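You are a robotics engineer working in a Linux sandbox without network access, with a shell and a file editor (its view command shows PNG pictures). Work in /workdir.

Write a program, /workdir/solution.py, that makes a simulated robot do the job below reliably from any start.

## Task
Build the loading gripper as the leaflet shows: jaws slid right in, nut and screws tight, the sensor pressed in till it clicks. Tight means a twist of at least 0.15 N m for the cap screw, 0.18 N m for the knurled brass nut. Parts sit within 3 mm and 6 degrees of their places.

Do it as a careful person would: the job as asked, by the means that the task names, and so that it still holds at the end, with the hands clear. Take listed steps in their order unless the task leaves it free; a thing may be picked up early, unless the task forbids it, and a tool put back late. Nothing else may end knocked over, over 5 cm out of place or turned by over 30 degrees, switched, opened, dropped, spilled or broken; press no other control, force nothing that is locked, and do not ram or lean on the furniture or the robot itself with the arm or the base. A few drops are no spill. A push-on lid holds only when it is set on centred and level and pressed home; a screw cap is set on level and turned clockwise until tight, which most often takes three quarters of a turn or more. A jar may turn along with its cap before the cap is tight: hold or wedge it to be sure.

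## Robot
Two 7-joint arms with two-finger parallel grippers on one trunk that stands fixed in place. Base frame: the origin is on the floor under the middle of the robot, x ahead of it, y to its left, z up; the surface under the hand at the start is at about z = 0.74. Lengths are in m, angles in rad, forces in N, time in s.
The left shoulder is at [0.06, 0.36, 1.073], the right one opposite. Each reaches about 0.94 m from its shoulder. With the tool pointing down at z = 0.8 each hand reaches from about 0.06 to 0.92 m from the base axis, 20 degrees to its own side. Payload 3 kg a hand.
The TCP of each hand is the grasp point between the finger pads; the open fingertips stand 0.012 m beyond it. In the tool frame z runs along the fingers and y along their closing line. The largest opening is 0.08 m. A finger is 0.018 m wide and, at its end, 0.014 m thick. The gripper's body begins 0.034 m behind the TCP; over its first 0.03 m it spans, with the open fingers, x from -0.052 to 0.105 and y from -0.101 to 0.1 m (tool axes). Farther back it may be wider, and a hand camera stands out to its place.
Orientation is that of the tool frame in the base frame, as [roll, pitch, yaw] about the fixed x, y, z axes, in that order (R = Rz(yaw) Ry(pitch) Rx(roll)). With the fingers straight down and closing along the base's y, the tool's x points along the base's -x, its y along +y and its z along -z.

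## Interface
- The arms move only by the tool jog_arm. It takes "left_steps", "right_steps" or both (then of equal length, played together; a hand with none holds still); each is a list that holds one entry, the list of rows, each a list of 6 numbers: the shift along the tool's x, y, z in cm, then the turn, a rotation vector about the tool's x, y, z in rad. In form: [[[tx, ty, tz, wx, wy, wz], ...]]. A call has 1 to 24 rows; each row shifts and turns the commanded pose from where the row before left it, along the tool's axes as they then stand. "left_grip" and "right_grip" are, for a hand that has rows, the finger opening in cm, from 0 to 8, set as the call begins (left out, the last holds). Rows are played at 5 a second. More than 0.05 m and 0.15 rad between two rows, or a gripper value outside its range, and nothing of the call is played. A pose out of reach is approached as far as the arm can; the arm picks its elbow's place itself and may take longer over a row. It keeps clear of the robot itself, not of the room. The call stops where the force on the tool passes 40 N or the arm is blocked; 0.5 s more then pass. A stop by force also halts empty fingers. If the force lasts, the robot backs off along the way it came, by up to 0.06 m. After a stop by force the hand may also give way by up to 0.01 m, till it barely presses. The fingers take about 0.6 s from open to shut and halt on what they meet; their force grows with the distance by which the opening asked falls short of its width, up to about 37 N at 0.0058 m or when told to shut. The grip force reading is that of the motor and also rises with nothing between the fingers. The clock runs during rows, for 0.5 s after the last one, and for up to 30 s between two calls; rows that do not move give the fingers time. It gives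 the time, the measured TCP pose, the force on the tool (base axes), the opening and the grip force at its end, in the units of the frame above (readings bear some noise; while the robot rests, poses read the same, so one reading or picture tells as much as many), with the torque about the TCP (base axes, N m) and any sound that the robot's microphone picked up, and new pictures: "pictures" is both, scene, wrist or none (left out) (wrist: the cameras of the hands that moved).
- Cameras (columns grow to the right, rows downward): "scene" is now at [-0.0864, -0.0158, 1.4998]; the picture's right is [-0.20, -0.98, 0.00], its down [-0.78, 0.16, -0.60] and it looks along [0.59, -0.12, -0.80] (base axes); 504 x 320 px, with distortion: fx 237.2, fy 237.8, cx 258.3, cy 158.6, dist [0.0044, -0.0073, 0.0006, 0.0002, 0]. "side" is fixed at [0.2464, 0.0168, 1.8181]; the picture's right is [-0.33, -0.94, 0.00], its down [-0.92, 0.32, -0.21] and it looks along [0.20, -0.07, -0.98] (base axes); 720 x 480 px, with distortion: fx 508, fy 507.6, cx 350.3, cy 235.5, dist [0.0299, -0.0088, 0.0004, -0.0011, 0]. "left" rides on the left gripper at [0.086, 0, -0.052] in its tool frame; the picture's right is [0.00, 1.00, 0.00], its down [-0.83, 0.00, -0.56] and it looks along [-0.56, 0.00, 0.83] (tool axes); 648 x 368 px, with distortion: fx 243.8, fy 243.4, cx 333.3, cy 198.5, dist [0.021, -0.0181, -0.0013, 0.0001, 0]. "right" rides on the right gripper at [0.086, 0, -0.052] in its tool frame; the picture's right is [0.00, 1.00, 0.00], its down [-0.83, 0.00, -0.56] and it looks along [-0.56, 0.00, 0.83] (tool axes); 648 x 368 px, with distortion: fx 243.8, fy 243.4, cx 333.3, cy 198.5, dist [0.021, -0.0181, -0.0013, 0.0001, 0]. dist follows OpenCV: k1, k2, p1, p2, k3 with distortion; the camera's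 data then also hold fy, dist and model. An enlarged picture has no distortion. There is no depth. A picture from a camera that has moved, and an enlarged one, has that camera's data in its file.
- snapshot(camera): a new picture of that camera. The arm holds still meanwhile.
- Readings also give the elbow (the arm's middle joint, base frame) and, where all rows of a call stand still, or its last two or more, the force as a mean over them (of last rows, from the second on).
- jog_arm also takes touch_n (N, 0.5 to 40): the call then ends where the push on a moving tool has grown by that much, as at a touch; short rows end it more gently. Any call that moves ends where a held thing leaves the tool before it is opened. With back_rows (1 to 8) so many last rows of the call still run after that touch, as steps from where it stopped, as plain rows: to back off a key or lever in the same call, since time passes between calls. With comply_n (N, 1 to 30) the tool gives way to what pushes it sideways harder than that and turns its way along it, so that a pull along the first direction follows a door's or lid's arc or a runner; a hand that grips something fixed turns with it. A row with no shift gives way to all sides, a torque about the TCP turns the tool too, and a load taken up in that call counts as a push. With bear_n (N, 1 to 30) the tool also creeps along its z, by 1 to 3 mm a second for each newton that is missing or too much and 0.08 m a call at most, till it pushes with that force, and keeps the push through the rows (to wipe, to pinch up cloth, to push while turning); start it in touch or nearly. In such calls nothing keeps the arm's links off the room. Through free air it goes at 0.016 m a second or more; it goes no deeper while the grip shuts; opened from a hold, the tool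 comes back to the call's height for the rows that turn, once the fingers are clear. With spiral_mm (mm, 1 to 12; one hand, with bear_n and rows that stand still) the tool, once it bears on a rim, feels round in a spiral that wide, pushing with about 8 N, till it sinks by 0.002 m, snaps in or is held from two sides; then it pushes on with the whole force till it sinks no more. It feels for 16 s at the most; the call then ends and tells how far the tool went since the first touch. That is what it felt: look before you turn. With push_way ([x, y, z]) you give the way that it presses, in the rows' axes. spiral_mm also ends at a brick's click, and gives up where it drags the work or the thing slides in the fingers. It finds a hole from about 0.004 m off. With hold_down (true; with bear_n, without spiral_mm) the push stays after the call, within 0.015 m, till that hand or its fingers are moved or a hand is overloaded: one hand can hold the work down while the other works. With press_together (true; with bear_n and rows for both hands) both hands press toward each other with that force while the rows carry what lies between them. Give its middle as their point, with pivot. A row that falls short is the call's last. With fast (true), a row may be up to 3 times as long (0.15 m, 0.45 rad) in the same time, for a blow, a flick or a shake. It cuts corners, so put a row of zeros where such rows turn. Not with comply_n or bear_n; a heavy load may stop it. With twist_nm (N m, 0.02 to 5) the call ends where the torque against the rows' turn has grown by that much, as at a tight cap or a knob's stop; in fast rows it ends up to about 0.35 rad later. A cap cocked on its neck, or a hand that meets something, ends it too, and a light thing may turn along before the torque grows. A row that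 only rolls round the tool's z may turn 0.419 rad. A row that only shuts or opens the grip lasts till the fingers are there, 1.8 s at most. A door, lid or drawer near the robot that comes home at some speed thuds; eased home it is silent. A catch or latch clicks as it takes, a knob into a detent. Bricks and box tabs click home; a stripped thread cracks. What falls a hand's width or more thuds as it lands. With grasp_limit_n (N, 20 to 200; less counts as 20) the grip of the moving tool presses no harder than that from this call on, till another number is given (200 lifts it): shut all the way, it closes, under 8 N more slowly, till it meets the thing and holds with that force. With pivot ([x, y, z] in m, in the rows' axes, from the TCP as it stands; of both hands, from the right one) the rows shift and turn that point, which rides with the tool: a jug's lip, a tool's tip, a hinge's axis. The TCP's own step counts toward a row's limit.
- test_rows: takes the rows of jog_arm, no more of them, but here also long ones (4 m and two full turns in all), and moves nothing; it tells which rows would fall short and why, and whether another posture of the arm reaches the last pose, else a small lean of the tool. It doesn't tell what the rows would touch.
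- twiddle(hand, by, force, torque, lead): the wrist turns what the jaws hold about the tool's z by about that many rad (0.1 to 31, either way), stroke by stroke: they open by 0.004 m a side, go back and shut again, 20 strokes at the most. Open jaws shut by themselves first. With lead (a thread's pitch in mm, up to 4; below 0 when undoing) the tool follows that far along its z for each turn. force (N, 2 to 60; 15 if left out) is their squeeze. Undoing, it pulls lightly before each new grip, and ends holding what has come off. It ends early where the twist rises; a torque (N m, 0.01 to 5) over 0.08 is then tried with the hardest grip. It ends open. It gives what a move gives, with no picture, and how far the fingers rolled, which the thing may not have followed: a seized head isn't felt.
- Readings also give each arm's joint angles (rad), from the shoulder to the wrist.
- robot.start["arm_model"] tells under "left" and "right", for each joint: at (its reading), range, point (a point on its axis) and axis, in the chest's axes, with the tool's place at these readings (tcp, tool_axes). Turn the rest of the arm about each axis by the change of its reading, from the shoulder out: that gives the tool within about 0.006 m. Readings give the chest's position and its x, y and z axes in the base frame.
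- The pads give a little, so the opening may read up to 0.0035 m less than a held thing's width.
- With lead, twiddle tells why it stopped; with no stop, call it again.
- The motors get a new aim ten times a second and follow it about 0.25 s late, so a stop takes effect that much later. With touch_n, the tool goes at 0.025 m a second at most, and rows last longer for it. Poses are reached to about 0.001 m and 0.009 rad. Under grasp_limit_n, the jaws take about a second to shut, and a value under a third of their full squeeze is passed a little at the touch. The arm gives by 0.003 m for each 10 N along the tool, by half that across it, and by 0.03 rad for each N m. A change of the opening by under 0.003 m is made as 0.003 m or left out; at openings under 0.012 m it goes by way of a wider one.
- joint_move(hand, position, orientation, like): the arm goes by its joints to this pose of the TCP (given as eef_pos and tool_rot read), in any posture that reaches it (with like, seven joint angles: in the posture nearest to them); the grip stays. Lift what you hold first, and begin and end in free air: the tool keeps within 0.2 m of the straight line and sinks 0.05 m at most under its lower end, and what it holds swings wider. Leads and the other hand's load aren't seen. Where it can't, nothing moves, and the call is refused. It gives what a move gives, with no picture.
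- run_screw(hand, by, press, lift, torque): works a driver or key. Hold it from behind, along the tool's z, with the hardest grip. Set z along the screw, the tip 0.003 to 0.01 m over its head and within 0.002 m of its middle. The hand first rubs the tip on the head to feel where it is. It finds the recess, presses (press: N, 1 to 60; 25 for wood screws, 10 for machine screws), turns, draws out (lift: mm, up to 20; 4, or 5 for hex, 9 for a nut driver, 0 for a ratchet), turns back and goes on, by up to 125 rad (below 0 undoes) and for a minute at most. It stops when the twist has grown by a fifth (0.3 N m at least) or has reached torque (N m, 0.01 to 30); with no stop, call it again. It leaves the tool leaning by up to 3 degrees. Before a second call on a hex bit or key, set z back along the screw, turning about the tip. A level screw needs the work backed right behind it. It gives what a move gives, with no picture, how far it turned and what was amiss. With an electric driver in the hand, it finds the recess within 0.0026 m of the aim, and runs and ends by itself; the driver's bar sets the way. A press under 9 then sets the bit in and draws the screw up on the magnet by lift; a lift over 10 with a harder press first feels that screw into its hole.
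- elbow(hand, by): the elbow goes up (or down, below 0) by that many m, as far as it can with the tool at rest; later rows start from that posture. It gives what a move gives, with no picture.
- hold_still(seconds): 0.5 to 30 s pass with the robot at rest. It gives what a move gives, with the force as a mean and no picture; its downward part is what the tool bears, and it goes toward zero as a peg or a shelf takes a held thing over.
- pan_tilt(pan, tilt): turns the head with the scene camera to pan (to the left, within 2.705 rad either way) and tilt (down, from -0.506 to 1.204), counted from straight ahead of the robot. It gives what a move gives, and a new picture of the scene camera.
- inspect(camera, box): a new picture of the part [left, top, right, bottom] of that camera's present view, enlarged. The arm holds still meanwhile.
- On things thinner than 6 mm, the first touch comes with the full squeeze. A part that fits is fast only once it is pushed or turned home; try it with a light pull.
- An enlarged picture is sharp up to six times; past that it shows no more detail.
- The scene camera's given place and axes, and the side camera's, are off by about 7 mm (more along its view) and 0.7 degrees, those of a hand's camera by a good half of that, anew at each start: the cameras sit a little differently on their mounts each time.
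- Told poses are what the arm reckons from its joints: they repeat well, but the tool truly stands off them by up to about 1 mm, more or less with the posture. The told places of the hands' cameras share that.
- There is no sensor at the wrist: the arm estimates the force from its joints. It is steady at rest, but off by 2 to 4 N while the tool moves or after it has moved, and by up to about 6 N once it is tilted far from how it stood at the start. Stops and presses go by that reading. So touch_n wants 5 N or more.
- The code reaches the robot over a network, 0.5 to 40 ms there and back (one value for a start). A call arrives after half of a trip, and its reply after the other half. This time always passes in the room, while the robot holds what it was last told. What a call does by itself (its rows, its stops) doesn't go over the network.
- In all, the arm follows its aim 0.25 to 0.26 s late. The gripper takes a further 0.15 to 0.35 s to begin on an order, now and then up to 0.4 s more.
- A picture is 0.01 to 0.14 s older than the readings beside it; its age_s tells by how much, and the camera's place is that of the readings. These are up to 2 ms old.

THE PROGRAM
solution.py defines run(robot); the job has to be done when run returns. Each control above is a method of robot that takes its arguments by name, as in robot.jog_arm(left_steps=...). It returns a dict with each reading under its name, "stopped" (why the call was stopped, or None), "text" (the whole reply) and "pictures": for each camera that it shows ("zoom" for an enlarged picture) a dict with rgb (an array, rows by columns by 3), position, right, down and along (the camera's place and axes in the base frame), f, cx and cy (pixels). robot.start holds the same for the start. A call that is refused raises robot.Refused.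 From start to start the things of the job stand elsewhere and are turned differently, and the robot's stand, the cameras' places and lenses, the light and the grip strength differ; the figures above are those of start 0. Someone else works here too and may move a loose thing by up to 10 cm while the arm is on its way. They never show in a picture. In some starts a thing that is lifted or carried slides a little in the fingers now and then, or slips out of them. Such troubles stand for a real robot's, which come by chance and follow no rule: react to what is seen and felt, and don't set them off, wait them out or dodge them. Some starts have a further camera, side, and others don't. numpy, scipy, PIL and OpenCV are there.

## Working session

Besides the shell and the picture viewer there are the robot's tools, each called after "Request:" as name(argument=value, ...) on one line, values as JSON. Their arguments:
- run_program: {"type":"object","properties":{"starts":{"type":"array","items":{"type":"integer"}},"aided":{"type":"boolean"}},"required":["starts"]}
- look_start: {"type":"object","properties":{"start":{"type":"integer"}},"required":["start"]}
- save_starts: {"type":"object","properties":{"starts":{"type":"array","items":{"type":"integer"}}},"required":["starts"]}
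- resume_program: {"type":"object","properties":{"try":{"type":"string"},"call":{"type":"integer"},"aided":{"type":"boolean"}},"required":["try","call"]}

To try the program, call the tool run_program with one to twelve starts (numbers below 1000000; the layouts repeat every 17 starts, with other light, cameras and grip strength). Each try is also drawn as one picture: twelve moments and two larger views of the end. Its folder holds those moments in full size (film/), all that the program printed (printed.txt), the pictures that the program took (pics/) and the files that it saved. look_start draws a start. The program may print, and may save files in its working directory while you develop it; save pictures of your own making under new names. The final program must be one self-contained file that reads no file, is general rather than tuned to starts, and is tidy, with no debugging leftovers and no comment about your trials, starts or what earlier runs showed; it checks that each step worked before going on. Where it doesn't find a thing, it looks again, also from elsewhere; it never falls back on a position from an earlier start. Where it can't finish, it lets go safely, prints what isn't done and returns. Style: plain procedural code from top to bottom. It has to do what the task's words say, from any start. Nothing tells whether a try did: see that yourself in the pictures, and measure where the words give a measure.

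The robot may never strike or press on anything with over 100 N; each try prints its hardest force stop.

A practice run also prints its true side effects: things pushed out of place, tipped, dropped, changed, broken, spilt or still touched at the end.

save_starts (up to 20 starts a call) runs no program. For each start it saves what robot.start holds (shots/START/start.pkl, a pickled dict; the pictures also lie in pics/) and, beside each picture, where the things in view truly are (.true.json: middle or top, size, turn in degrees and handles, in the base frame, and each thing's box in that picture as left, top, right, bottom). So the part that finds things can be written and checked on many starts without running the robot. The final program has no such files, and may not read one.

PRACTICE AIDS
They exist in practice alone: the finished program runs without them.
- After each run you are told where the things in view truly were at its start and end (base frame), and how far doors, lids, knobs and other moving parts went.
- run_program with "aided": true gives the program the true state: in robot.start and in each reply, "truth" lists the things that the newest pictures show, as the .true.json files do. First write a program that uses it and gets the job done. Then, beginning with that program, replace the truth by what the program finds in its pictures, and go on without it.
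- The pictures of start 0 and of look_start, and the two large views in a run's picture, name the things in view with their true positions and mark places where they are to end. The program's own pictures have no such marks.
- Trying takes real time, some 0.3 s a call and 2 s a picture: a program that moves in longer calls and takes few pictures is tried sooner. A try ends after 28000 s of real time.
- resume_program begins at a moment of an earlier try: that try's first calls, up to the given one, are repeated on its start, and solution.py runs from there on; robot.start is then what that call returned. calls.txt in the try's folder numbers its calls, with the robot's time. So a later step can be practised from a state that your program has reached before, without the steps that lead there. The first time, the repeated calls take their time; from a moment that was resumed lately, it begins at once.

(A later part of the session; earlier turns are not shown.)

```bash
cd /workdir && cat src/35*.py src/40*.py
```

```text
# ---------------------------------------------------------------- finding things in a picture

# Hue (degrees) and strength of each colour, counted from the table's wood, and its lightness.
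COLOURS = {'table': (0, 360, 0, 0.07, -1.0, 9), 'red': (-18, 60, 0.25, 9, -9, 9), 'orange': (-55, -25, 0.38, 9, -9, 9),
           'bronze': (-170, -30, 0.14, 9, -9, 9), 'brass': (-170, -62, 0.12, 9, -9, 9), 'wood': (-55, 30, 0.06, 0.35, -9, 9),
           'green': (165, 205, 0.3, 9, -9, 9), 'blue': (105, 145, 0.62, 9, -9, 9), 'slate': (105, 140, 0.34, 0.62, -9, 9),
           'steel': (100, 140, 0.13, 0.38, -0.9, 9), 'paper': (95, 145, 0.12, 0.36, -0.1, 9), 'black': (0, 360, 0, 0.45, -9, -0.75)}
WARMTHS = np.arange(0.24, 0.8, 0.02)
# For each kind of thing: how many there are, the colour that gives it away, and the turn that leaves it the same.
KINDS = {'chuck': (1, 'slate', 120), 'rack': (1, 'wood', 360), 'stand with key': (1, 'orange', 180), 'key': (0, 'orange', 360),
         'finger': (3, 'red', 360), 'buffer': (1, 'blue', 0), 'sensor': (1, 'green', 0), 'ring': (1, 'bronze', 0),
         'nut': (1, 'bronze', 0), 'star': (1, 'steel', 120), 'stand': (0, 'steel', 90), 'jaw': (3, 'steel', 360),
         'screw': (3, 'black', 0)}
# The faces on which each kind can lie, as directions in its own axes; the usual one comes first.
FACES = {'chuck': [-Z], 'rack': [-Z], 'stand with key': [-Z], 'stand': [-Z], 'key': [(0, 1, -0.061)],
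         'finger': [-Z, Y, -Y, -X, (0.7, 0, 0.71)], 'buffer': [-Z, X], 'ring': [-Z, X], 'nut': [-Z, X], 'star': [-Z, Z],
         'jaw': [-Z, (0, 1, 0.18), (0, -1, 0.18), X, (-0.15, 0, 1)],
         'sensor': [(1, 0, 0.077), (1, 0, -0.183), Z], 'screw': [(1, 0, -0.166), Z]}


def resting(kind, face):
    """The thing's pose when it lies on that face with its middle over the origin."""
    face, shape = unit(np.array(face, float)), SHAPES[kind]
    axis = np.cross(face, -Z)
    pose = turn((unit(axis) if axis.any() else X) * np.arccos(-face[2]))
    middle = apply(pose, shape['middle'])
    return shift(-middle[0], -middle[1], -apply(pose, shape['corners'])[:, 2].min()) @ pose


def colour_masks(view):
    """Which pixels have each of the colours, taking the warmest broad tone in the picture for the table's."""
    if 'masks' not in view:
        logs = np.log(cv2.GaussianBlur(np.float32(view['rgb']), (0, 0), 0.9) + 6)
        tones = np.dstack([logs[..., 0] - logs[..., 1], logs[..., 2] - logs[..., 1], logs[..., 1]])
        bare = tones[~silhouette(view, solids_of(state['things'])) & (tones[..., 2] > 3.8)][::7]
        warmth = bare[:, 0] - bare[:, 1]
        counts = np.array([np.sum(np.abs(warmth - w) < 0.04) for w in WARMTHS])
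        broad = (counts > 0.012 * logs[..., 0].size) & (counts >= np.maximum(np.roll(counts, 1), np.roll(counts, -1)))
        if broad.any():
            state['wood'][view['hand']] = np.median(bare[np.abs(warmth - WARMTHS[broad][-1]) < 0.06], 0)
        red, blue, light = np.float32(tones - state['wood'].get(view['hand'], [0.17, -0.26, 4.8])).transpose(2, 0, 1)
        strength, hue = cv2.cartToPolar(red.copy(), blue.copy(), angleInDegrees=True)
        view['masks'] = {name: ((hue - h0) % 360 <= h1 - h0) & (s0 <= strength) & (strength < s1) & (l0 < light) & (light < l1)
                         for name, (h0, h1, s0, s1, l0, l1) in COLOURS.items()}
    return view['masks']


def solids_of(things):
    return [(SHAPES[thing['kind']], thing['pose']) for thing in things]


def scale_at(view, point):
    """Pixels to a metre."""
    return view['f'] / np.linalg.norm(view['camera'][:3, 3] - point)


def look_up(image, pixels, outside=0):
    u, v = np.moveaxis(np.rint(pixels).astype(int), -1, 0)
    inside = (u >= 0) & (v >= 0) & (u < image.shape[1]) & (v < image.shape[0])
    return np.where(inside, image[np.where(inside, v, 0), np.where(inside, u, 0)], outside)


def silhouette(view, things, grow=0.0):
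    mask = np.zeros(view['rgb'].shape[:2], np.uint8)
    for shape, pose in things:
        for solid in shape['solids']:
            outline = cv2.convexHull(np.int32(np.clip(project(view, apply(pose, solid['points'])), -9000, 9000)))
            cv2.fillConvexPoly(mask, outline, 1)
            cv2.polylines(mask, [outline], True, 1, 1 + int(2 * grow * scale_at(view, pose[:3, 3])))
    return mask > 0


def colour_share(view, shape, pose, also=(), moves=np.zeros((1, 3))):
    """The share of the shape that has its right colours, for each of these shifts."""
    masks, total = colour_masks(view), 0
    for colour, points in shape['filling'].items():
        pixels = project(view, apply(pose, points) + moves[:, None])
        total = total + np.any([look_up(masks[name], pixels) for name in (colour, *also)], axis=0).sum(1)
    return total / sum(len(points) for points in shape['filling'].values())


def edge_share(view, shape, pose, others=(), slack=0.25 * MM):
    """How well the picture's edges lie on the shape's, from 0 to 1."""
    points, tangents = seen_edges(view, shape, pose, others)
    if len(points) < 12:
        return 0.0
    spread = max(0.9, slack * scale_at(view, pose[:3, 3]))
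    offsets, strengths = find_edges(view, pose, points, tangents, 2 * spread + 1)[2:]
    return np.mean((np.minimum(strengths / 3, 1) * np.exp(-0.5 * (offsets / spread) ** 2)).max(1))


def shown_share(view, shape, pose, others=()):
    """The share of the shape that is in the picture and not behind or inside the others."""
    points = apply(pose, np.vstack(list(shape['filling'].values())))
    pixels = project(view, points)
    shown = (pixels > 3).all(1) & (pixels < np.array(view['rgb'].shape[1::-1]) - 4).all(1)
    for other, at in others:
        shown[shown] = ~hidden(apply(inv(at), points[shown]), apply(inv(at), view['camera'][:3, 3]), other, 0.5 * MM)
    return shown.mean()


def likeness(view, shape, pose, others=()):
    """How well the shape at that pose accounts for the picture, from 0 to 1."""
    masks, shown = colour_masks(view), shown_share(view, shape, pose, others)
    rim = silhouette(view, [(shape, pose)], 4 * MM) & ~silhouette(view, [(shape, pose), *others], 2 * MM)
    spill = np.sum(masks[next(iter(shape['filling']))] & rim) / max(rim.sum(), 1)
    colours = min(1, colour_share(view, shape, pose)[0] / 0.7 / max(shown, 0.5))
    return edge_share(view, shape, pose, others) * np.sqrt(colours) * np.clip(1.15 - spill, 0, 1) * min(1, 0.1 + shown)


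def overlap(a, b):
    """The share of thing a that lies inside thing b."""
    points = apply(inv(b['pose']) @ a['pose'], np.vstack(list(SHAPES[a['kind']]['filling'].values())))
    return np.mean(np.any([(points @ solid['planes'][:, :3].T + solid['planes'][:, 3]).max(1) < 1 * MM
                           for solid in SHAPES[b['kind']]['solids']], axis=0))


def middle_of(thing):
    return apply(thing['pose'], SHAPES[thing['kind']]['middle'])


def edge_maps(view, blur):
    """The strength of the picture's edges across each of eight directions, spread by that many pixels."""
    blur = int(round(blur))
    if ('edges', blur) not in view:
        dx, dy = (cv2.Sobel(view['smooth'], cv2.CV_32F, *order) / 8 for order in ((1, 0), (0, 1)))
        xx, xy, yy = (dx * dx).sum(2), (dx * dy).sum(2), (dy * dy).sum(2)
        strength = np.clip(np.sqrt(xx + yy) / view['noise'] / 6 - 0.2, 0, 1)
        double = np.arctan2(2 * xy, xx - yy)
        maps = [strength * np.maximum(np.cos(double - k * np.pi / 4), 0) ** 2 for k in range(8)]
        view['edges', blur] = np.stack([cv2.blur(cv2.dilate(np.float32(m), np.ones((blur, blur))), (3, 3)) for m in maps])
    return view['edges', blur]


def scan(view, shape, pose, reach, plane=(X, Y), others=(), coloured=True):
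    """Slides the shape in a plane, up to reach (m), over the picture's edges. Returns the best score and pose."""
    step = max(1.5 * MM if coloured else 0.7 * MM, reach / 14)
    line = np.arange(-int(reach / step), int(reach / step) + 1) * step
    moves = np.stack(np.meshgrid(line, line), -1).reshape(-1, 2) @ np.array(plane)
    colours = colour_share(view, shape, pose, moves=moves) if coloured else np.zeros(len(moves))
    moves, colours = moves[colours >= 0.5 * colours.max()], colours[colours >= 0.5 * colours.max()]
    points, tangents = seen_edges(view, shape, pose, others, thin=100)
    if len(points) < 12:
        return 0.0, pose
    along = project(view, apply(pose, points + 1e-4 * tangents)) - project(view, apply(pose, points))
    ways = np.rint(np.arctan2(-along[:, 0], along[:, 1]) * 8 / np.pi).astype(int) % 8
    maps = edge_maps(view, max(step * scale_at(view, apply(pose, shape['middle'])), 2))
    pixels = np.rint(project(view, apply(pose, points) + moves[:, None])).astype(int)
    u, v = np.moveaxis(np.clip(pixels, 0, [maps.shape[2] - 1, maps.shape[1] - 1]), -1, 0)
    scores = maps[ways, v, u].mean(1) + 0.4 * colours
    return scores.max(), shift(*moves[scores.argmax()]) @ pose


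def best_of(tried, count):
    """The poses of the best few of these (score, pose) pairs that differ from each other."""
    picked, top = [], max(score for score, _ in tried)
    for score, pose in sorted(tried, key=lambda pair: -pair[0]):
        if len(picked) < count and score > 0.8 * top and all(np.linalg.norm(gap(pose, p) * [100, 100, 100, 1, 1, 1]) > 0.4 for p in picked):
            picked.append(pose)
    return picked


def unspun(kind, pose, like):
    """The pose of a round thing, turned about its axis to be nearest the other."""
    twist = inv(pose) @ like
    return pose if KINDS.get(kind, (0, 0, 1))[2] else pose @ turn(Z * np.arctan2(twist[1, 0] - twist[0, 1], twist[0, 0] + twist[1, 1]))


def settle(view, shape, pose, others=(), reach=3 * MM):
    """Fits a thing that lies on a level face."""
    axes = shift(*apply(pose, shape['middle']))
    return fit_pose(view, shape, pose, [8 * MM, 8 * MM, 0.4 * MM, 0.003, 0.003, 0.3], others, reach, axes)[0]


def match(view, kind, pixel, faces, others=(), ground=None):
    """The pose of a thing of this kind that best explains the picture round that pixel, and its likeness."""
    shape, tried = SHAPES[kind], []
    ground = state['table'] if ground is None else ground
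    for face in faces:
        rest = resting(kind, face)
        point = sight(view, pixel, ground + apply(rest, shape['filling'].get(KINDS[kind][1], shape['corners']))[:, 2].mean())
        period = KINDS[kind][2] if abs(rest[2, 2]) > 0.999 else 360
        for yaw in np.arange(0, max(period, 1), min(15, 0.4 / shape['radius'])):
            pose = shift(point[0], point[1], ground) @ turn(Z * yaw * DEG) @ rest
            tried.append(scan(view, shape, pose, 0.8 * shape['radius']))
    poses = [settle(view, shape, settle(view, shape, pose, others, 4 * MM), others, 2 * MM) for pose in best_of(tried, 4)]
    return max(((likeness(view, shape, pose, others), pose) for pose in poses), key=lambda pair: pair[0], default=(0.0, None))


def spots(view, colour, radius, known):
    """Middles of the patches of that colour that lie on the table and aren't known things, the thickest first."""
    masks = colour_masks(view)
    ground = masks['table'] | masks['wood']
    scale = scale_at(view, sight(view, np.array(ground.shape[::-1]) / 2, state['table']))
    broad = cv2.distanceTransform(np.uint8(~ground), cv2.DIST_L2, 3) > (radius + 25 * MM) * scale
    clear = cv2.distanceTransform(np.uint8(~broad), cv2.DIST_L2, 3) > (radius + 27 * MM) * scale
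    mask = np.uint8(masks[colour] & clear & ~silhouette(view, known, 3 * MM))
    depth = cv2.distanceTransform(cv2.morphologyEx(mask, cv2.MORPH_CLOSE, np.ones((3, 3))), cv2.DIST_L2, 3)
    ring = np.c_[np.cos(np.arange(24) * np.pi / 12), np.sin(np.arange(24) * np.pi / 12)]
    for _ in range(40):
        thickness, pixel = cv2.minMaxLoc(depth)[1::2]
        scale = scale_at(view, sight(view, pixel, state['table']))
        if thickness < max(1.4, 0.07 * radius * scale):
            return
        around = np.concatenate([pixel + ring * (radius + more) * scale for more in (6 * MM, 14 * MM)])
        if look_up(ground, around, 0.4).mean() > 0.3 and not silhouette(view, known, 2 * MM)[pixel[::-1]]:
            yield np.array(pixel, float)
        cv2.circle(depth, pixel, int(max(0.9 * radius * scale, 2 * thickness)), 0, -1)


def search(view, kinds, known, any_face=False):
    """The things of these kinds that the picture shows, apart from the known ones."""
    found, known = [], list(known)
    for colour in dict.fromkeys(KINDS[kind][1] for kind in KINDS if kind in kinds):
        rivals = [kind for kind in missing() if KINDS[kind][1] == colour]
        for pixel in spots(view, colour, max(SHAPES[kind]['radius'] for kind in rivals), known):
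            tries = [(*match(view, kind, pixel, FACES[kind][:None if any_face else 1], known), kind) for kind in rivals]
            score, pose, kind = max(tries, key=lambda one: one[0])
            if score > 0.45:
                found.append({'kind': kind, 'pose': pose, 'score': score, 'at': 'table'})
                known.append((SHAPES[kind], pose))
    return found


def rack_seats(kind, rack):
    """The poses of a screw or the sensor standing in the rack."""
    holes, depth = {'screw': (SCREW_HOLES, 17), 'sensor': ((SENSOR_HOLE,), 20)}[kind]
    return [rack @ shift(x * MM, 0, (RACK_TOP - depth) * MM) for x in holes]


def search_rack(view, rack, known):
    """The screws and the sensor that stand in the rack."""
    found = []
    for kind in ('screw', 'sensor'):
        shape = SHAPES[kind]
        for seat in rack_seats(kind, rack):
            pose = fit_pose(view, shape, seat, [0.5 * MM] * 3 + [0.01, 0.01, 0.001], known, 1.5 * MM)[0]
            masks, top = colour_masks(view), project(view, apply(pose, shape['corners'][shape['corners'][:, 2] > 0.02]))
            top = (4 * top + top.mean(0)) / 5
            score = edge_share(view, shape, pose, known) * (1 - look_up(masks['wood'] | masks['table'], top, 1).mean()) ** 0.5
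            if score > 0.4:
                found.append({'kind': kind, 'pose': pose, 'score': score + 0.15, 'at': 'rack'})
    return found


def find_holder(views, chuck):
    """The pose of the sensor's socket, which stands on the plate beside the body."""
    def score(pose):
        return sum(edge_share(view, SHAPES[kind], pose, [(SHAPES['chuck'], chuck)], 2.5 * MM)
                   + colour_share(view, SHAPES[kind], pose, ('slate', 'black', 'steel'))[0]
                   for view in views for kind in ('holder', 'plate'))
    foot = shift(*chuck[:2, 3], chuck[2, 3] - CHUCK_FLOOR)
    return max((foot @ turn(Z * yaw * DEG) @ shift(HOLDER_OUT) for yaw in range(0, 360, 2)), key=score)


def find_leaflet(views, chuck):
    """The pose of the leaflet, which stands somewhere behind the body."""
    across = np.linspace(-0.2, 0.2, 9)
    card = np.array([(0.5 * z, y, z) for y in across for z in (0.005, 0.02, 0.1)])
    beside = np.array([(-0.012, y, 0) for y in across] + [(0.5 * z, y, z) for y in (-0.223, 0.223) for z in (0.005, 0.04, 0.08)])
    best = (0, None)
    places = np.stack(np.meshgrid(np.arange(0.09, 0.4, 0.008), np.arange(-0.3, 0.3, 0.012), [0]), -1).reshape(-1, 1, 3)
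    places = places + [chuck[0, 3], chuck[1, 3], state['table']]
    for yaw in np.arange(-30, 31, 3) * DEG:
        score = 0
        for view in views:
            on, off = (project(view, apply(turn(Z * yaw), points) + places) for points in (card, beside))
            masks = colour_masks(view)
            score = score + (look_up(masks['paper'], on).mean(1) - look_up(masks['table'], on).mean(1)
                             + look_up(masks['table'], off).mean(1) - look_up(masks['paper'], off).mean(1)) \
                * np.minimum(1, 3 * look_up(masks['paper'], on).mean(1))
        best = max(best, (score.max(), shift(*places[score.argmax(), 0]) @ turn(Z * yaw)), key=lambda pair: pair[0])
    return best[1]


# ---------------------------------------------------------------- the arms

HANDS = ('left', 'right')
SIDE = {'left': 1, 'right': -1}
DOWN = np.diag([-1.0, 1.0, -1.0, 1.0])
STILL = [0.0] * 6
state = {}


class Trouble(Exception):
    """A step went wrong in a way that another go may mend."""


class Refusal(Trouble):
    """The robot did not take an order, and nothing has moved."""


def call(name, **arguments):
    """Every order to the robot goes through here, so that a thing that leaves the fingers is noticed at once."""
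    try:
        reply = getattr(state['robot'], name)(**arguments)
    except state['robot'].Refused as refusal:
        raise Refusal(f'the robot refused {name}: {refusal}')
    if 'left_eef_pos' in reply:
        state['now'] = reply
    state['sounds'] += ''.join(line for line in reply['text'].splitlines() if line.startswith('heard'))
    state['at rest'] = name in ('inspect', 'hold_still')
    for hand in [hand for hand in state['held'] if reading(hand, 'width') < 2.5 * MM]:
        thing, hold = state['held'].pop(hand)
        thing['pose'] = tool(hand) @ hold
        forget(thing)
        raise Trouble(f'the {thing["kind"]} slipped out of the {hand} hand')
    return reply


def reading(hand, name):
    return np.array(state['now'][f'{hand}_{name}'])


def tool(hand):
    pose = shift(*reading(hand, 'eef_pos'))
    pose[:3, :3] = Rotation.from_euler('xyz', reading(hand, 'tool_rot')).as_matrix()
    return pose


def chain(hand, joints):
    """Tool poses, joint axes and joint places for rows of joint angles."""
    model = state['start']['arm_model'][hand]
    frame = np.tile(np.array(state['start']['chest axes']).T, (len(joints), 1, 1))
    origin = np.tile(state['start']['chest position'], (len(joints), 1))
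    axes, places = [], []
    for axis, point, angle in zip(unit(np.array(model['axis'])), np.array(model['point']), (joints - model['at']).T):
        axes.append(frame @ axis)
        places.append(frame @ point + origin)
        skew = np.cross(np.eye(3), axis)
        frame = frame @ (np.eye(3) + np.sin(angle)[:, None, None] * skew + (1 - np.cos(angle))[:, None, None] * (skew @ skew))
        origin = places[-1] - frame @ point
    poses = np.tile(np.eye(4), (len(joints), 1, 1))
    poses[:, :3, :3] = frame @ np.array(model['tool_axes']).T
    poses[:, :3, 3] = frame @ model['tcp'] + origin
    return poses, np.stack(axes, 1), np.stack(places, 1)


def joint_range(hand):
    low, high = np.array(state['start']['arm_model'][hand]['range']).T
    low[3] = 0.62  # short of the stretched elbow
    return low, high


def postures(hand, poses, seeds=None, rounds=36):
    """Elbow-up joint angles for the poses, and how far each stays from the joints' ends (below 0: out of reach)."""
    low, high = joint_range(hand)
    if seeds is None:
        shoulder = chain(hand, np.zeros((1, 7)))[2][0, 0]
        wrist = poses[:, :3, 3] - 0.2 * poses[:, :3, 2] - shoulder
        bearing = np.arctan2(wrist[:, 1], wrist[:, 0])
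        upright = Rotation.from_rotvec(unit(np.cross(poses[:, :3, 2], -Z))
                                       * np.arccos(np.clip(-poses[:, 2, 2], -1, 1))[:, None]).apply(poses[:, :3, 1])
        roll = SIDE[hand] * (np.arctan2(-upright[:, 0], upright[:, 1]) - bearing)
        seeds = np.tile([0, 0.3, 0, 1.9, 0, 0.95, 0], (len(poses), 1))
        seeds[:, 0] = -SIDE[hand] * bearing
        seeds[:, 6] = wrap(roll - (low[6] + high[6]) / 2) + (low[6] + high[6]) / 2
    joints = np.clip(seeds, low, high)
    for i in range(rounds):
        now, axes, places = chain(hand, joints)
        spin = Rotation.from_matrix(poses[:, :3, :3] @ now[:, :3, :3].transpose(0, 2, 1)).as_rotvec()
        miss = np.c_[poses[:, :3, 3] - now[:, :3, 3], 0.3 * spin]
        slopes = np.concatenate([np.cross(axes, now[:, None, :3, 3] - places), 0.3 * axes], 2)
        inverse = slopes @ np.linalg.inv(slopes.transpose(0, 2, 1) @ slopes + 1e-4 * np.eye(6))
        wish = np.maximum(low + 0.5 - joints, 0) - np.maximum(joints - high + 0.5, 0) - joints * [0, 0, 0.2, 0, 0.04, 0, 0]
        wish = wish[..., None] * (i < rounds - 7)
        step = (inverse @ (miss[..., None] - slopes.transpose(0, 2, 1) @ wish) + wish)[..., 0]
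        joints = np.clip(joints + step / np.maximum(1, np.abs(step).max(1, keepdims=True) / 0.35), low, high)
    margin = np.minimum(joints - low, high - joints).min(1)
    return joints, np.where(np.linalg.norm(miss, axis=1) < 1 * MM, margin, -1.0)


def jog(hand, rows, opening=None, **options):
    """Plays rows of (shift in m, turn in rad) until one is stopped, and keeps track of the commanded pose."""
    if opening is not None:
        options[f'{hand}_grip'] = float(np.clip(opening * 100, 0, 8))
    pivot = shift(*options.get('pivot', ()))
    for row in rows:
        state['aim'][hand] = state['aim'][hand] @ pivot @ nudge(row) @ inv(pivot)
    rows = (np.array(rows, float) * [100, 100, 100, 1, 1, 1]).tolist()
    for i in range(0, len(rows), 24):
        reply = call('jog_arm', **{f'{hand}_steps': [rows[i:i + 24]]}, **options)
        cut = reply['stopped'] or 'out of reach' in reply['text']
        if cut or 'bear_n' in options:
            state['aim'][hand] = tool(hand)
        if cut:
            break
    return reply


def rows_to(start, target, speed):
    """Rows along a straight line at about this speed (m/s)."""
    six = gap(start, target)
    n = max(1, int(np.ceil(max(np.linalg.norm(six[:3]) / min(speed / 5, 0.048), np.linalg.norm(six[3:]) / 0.14))))
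    return [np.r_[turn(-six[3:] * i / n)[:3, :3] @ six[:3], six[3:]] / n for i in range(n)]


def move(hand, target, speed=0.15, **options):
    return jog(hand, rows_to(state['aim'][hand], target, speed), **options)


def rolls(angle, step):
    """Rows that turn the tool about its own axis."""
    n = max(1, int(np.ceil(abs(angle) / step)))
    return [[0, 0, 0, 0, 0, angle / n]] * n


def joint_move(hand, pose, joints, splits=2):
    """Goes to the pose by the joints; a way that the robot finds too wide is taken in halves."""
    angles = Rotation.from_matrix(pose[:3, :3]).as_euler('xyz')
    try:
        reply = call('joint_move', hand=hand, position=pose[:3, 3].tolist(), orientation=angles.tolist(), like=joints.tolist())
    except Refusal:
        note('REFUSED', reading(hand, 'joint angles'), joints, tool(hand)[:3, 3], pose[:3, 3])
        if not splits:
            raise
        halfway = (reading(hand, 'joint angles') + joints) / 2
        joint_move(hand, chain(hand, halfway[None])[0][0], halfway, splits - 1)
        return joint_move(hand, pose, joints, splits - 1)
    if np.linalg.norm(gap(tool(hand), pose)[:3]) > 10 * MM:
        raise Trouble(f'a move fell short: {reply["stopped"]}')
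    state['aim'][hand] = pose


# ---------------------------------------------------------------- the hand cameras

def hand_camera(hand, pose=None):
    """The unenlarged view from this tool pose, without a picture."""
    picture = state['start']['pictures'][hand]
    return {'camera': (tool(hand) if pose is None else pose) @ state['mount'][hand], 'f': picture['f'],
            'centre': np.array([picture['cx'], picture['cy']]), 'size': np.array(picture['rgb'].shape[1::-1])}


def photograph(hand, box):
    if not state['at rest']:
        call('hold_still', seconds=0.5)  # pictures are older than the readings, so the arm has to have settled
    picture = call('inspect', camera=hand, box=[int(round(edge)) for edge in box])['pictures']['zoom']
    view = make_view(picture)
    view.update(hand=hand, tool=tool(hand), opening=float(reading(hand, 'width')), camera=tool(hand) @ state['mount'][hand])
    return view


def zoom_on(hand, points, margin):
    """An enlarged picture that holds these points with a margin (m) round them."""
    whole = hand_camera(hand)
    pixels = project(whole, points)
    pad = margin * whole['f'] / np.linalg.norm(np.mean(points, 0) - whole['camera'][:3, 3])
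    low = np.clip(pixels.min(0) - pad, 0, whole['size'])
    high = np.clip(pixels.max(0) + pad, 0, whole['size'])
    half = whole['size'] / 2 * np.clip(((high - low) / whole['size']).max(), 1 / 6, 1)
    middle = np.clip((low + high) / 2, half, whole['size'] - half)
    return photograph(hand, np.r_[middle - half, middle + half])


def begin(robot):
    state.update(robot=robot, start=robot.start, now=robot.start, table=0.74, things=[], mount={}, aim={}, held={}, wood={}, sounds='',
                 lost=[{'kind': kind, 'near': None} for kind in KINDS for _ in range(KINDS[kind][0])])
    for hand in HANDS:
        state['aim'][hand] = tool(hand)
        state['mount'][hand] = inv(tool(hand)) @ make_view(robot.start['pictures'][hand])['camera']
```

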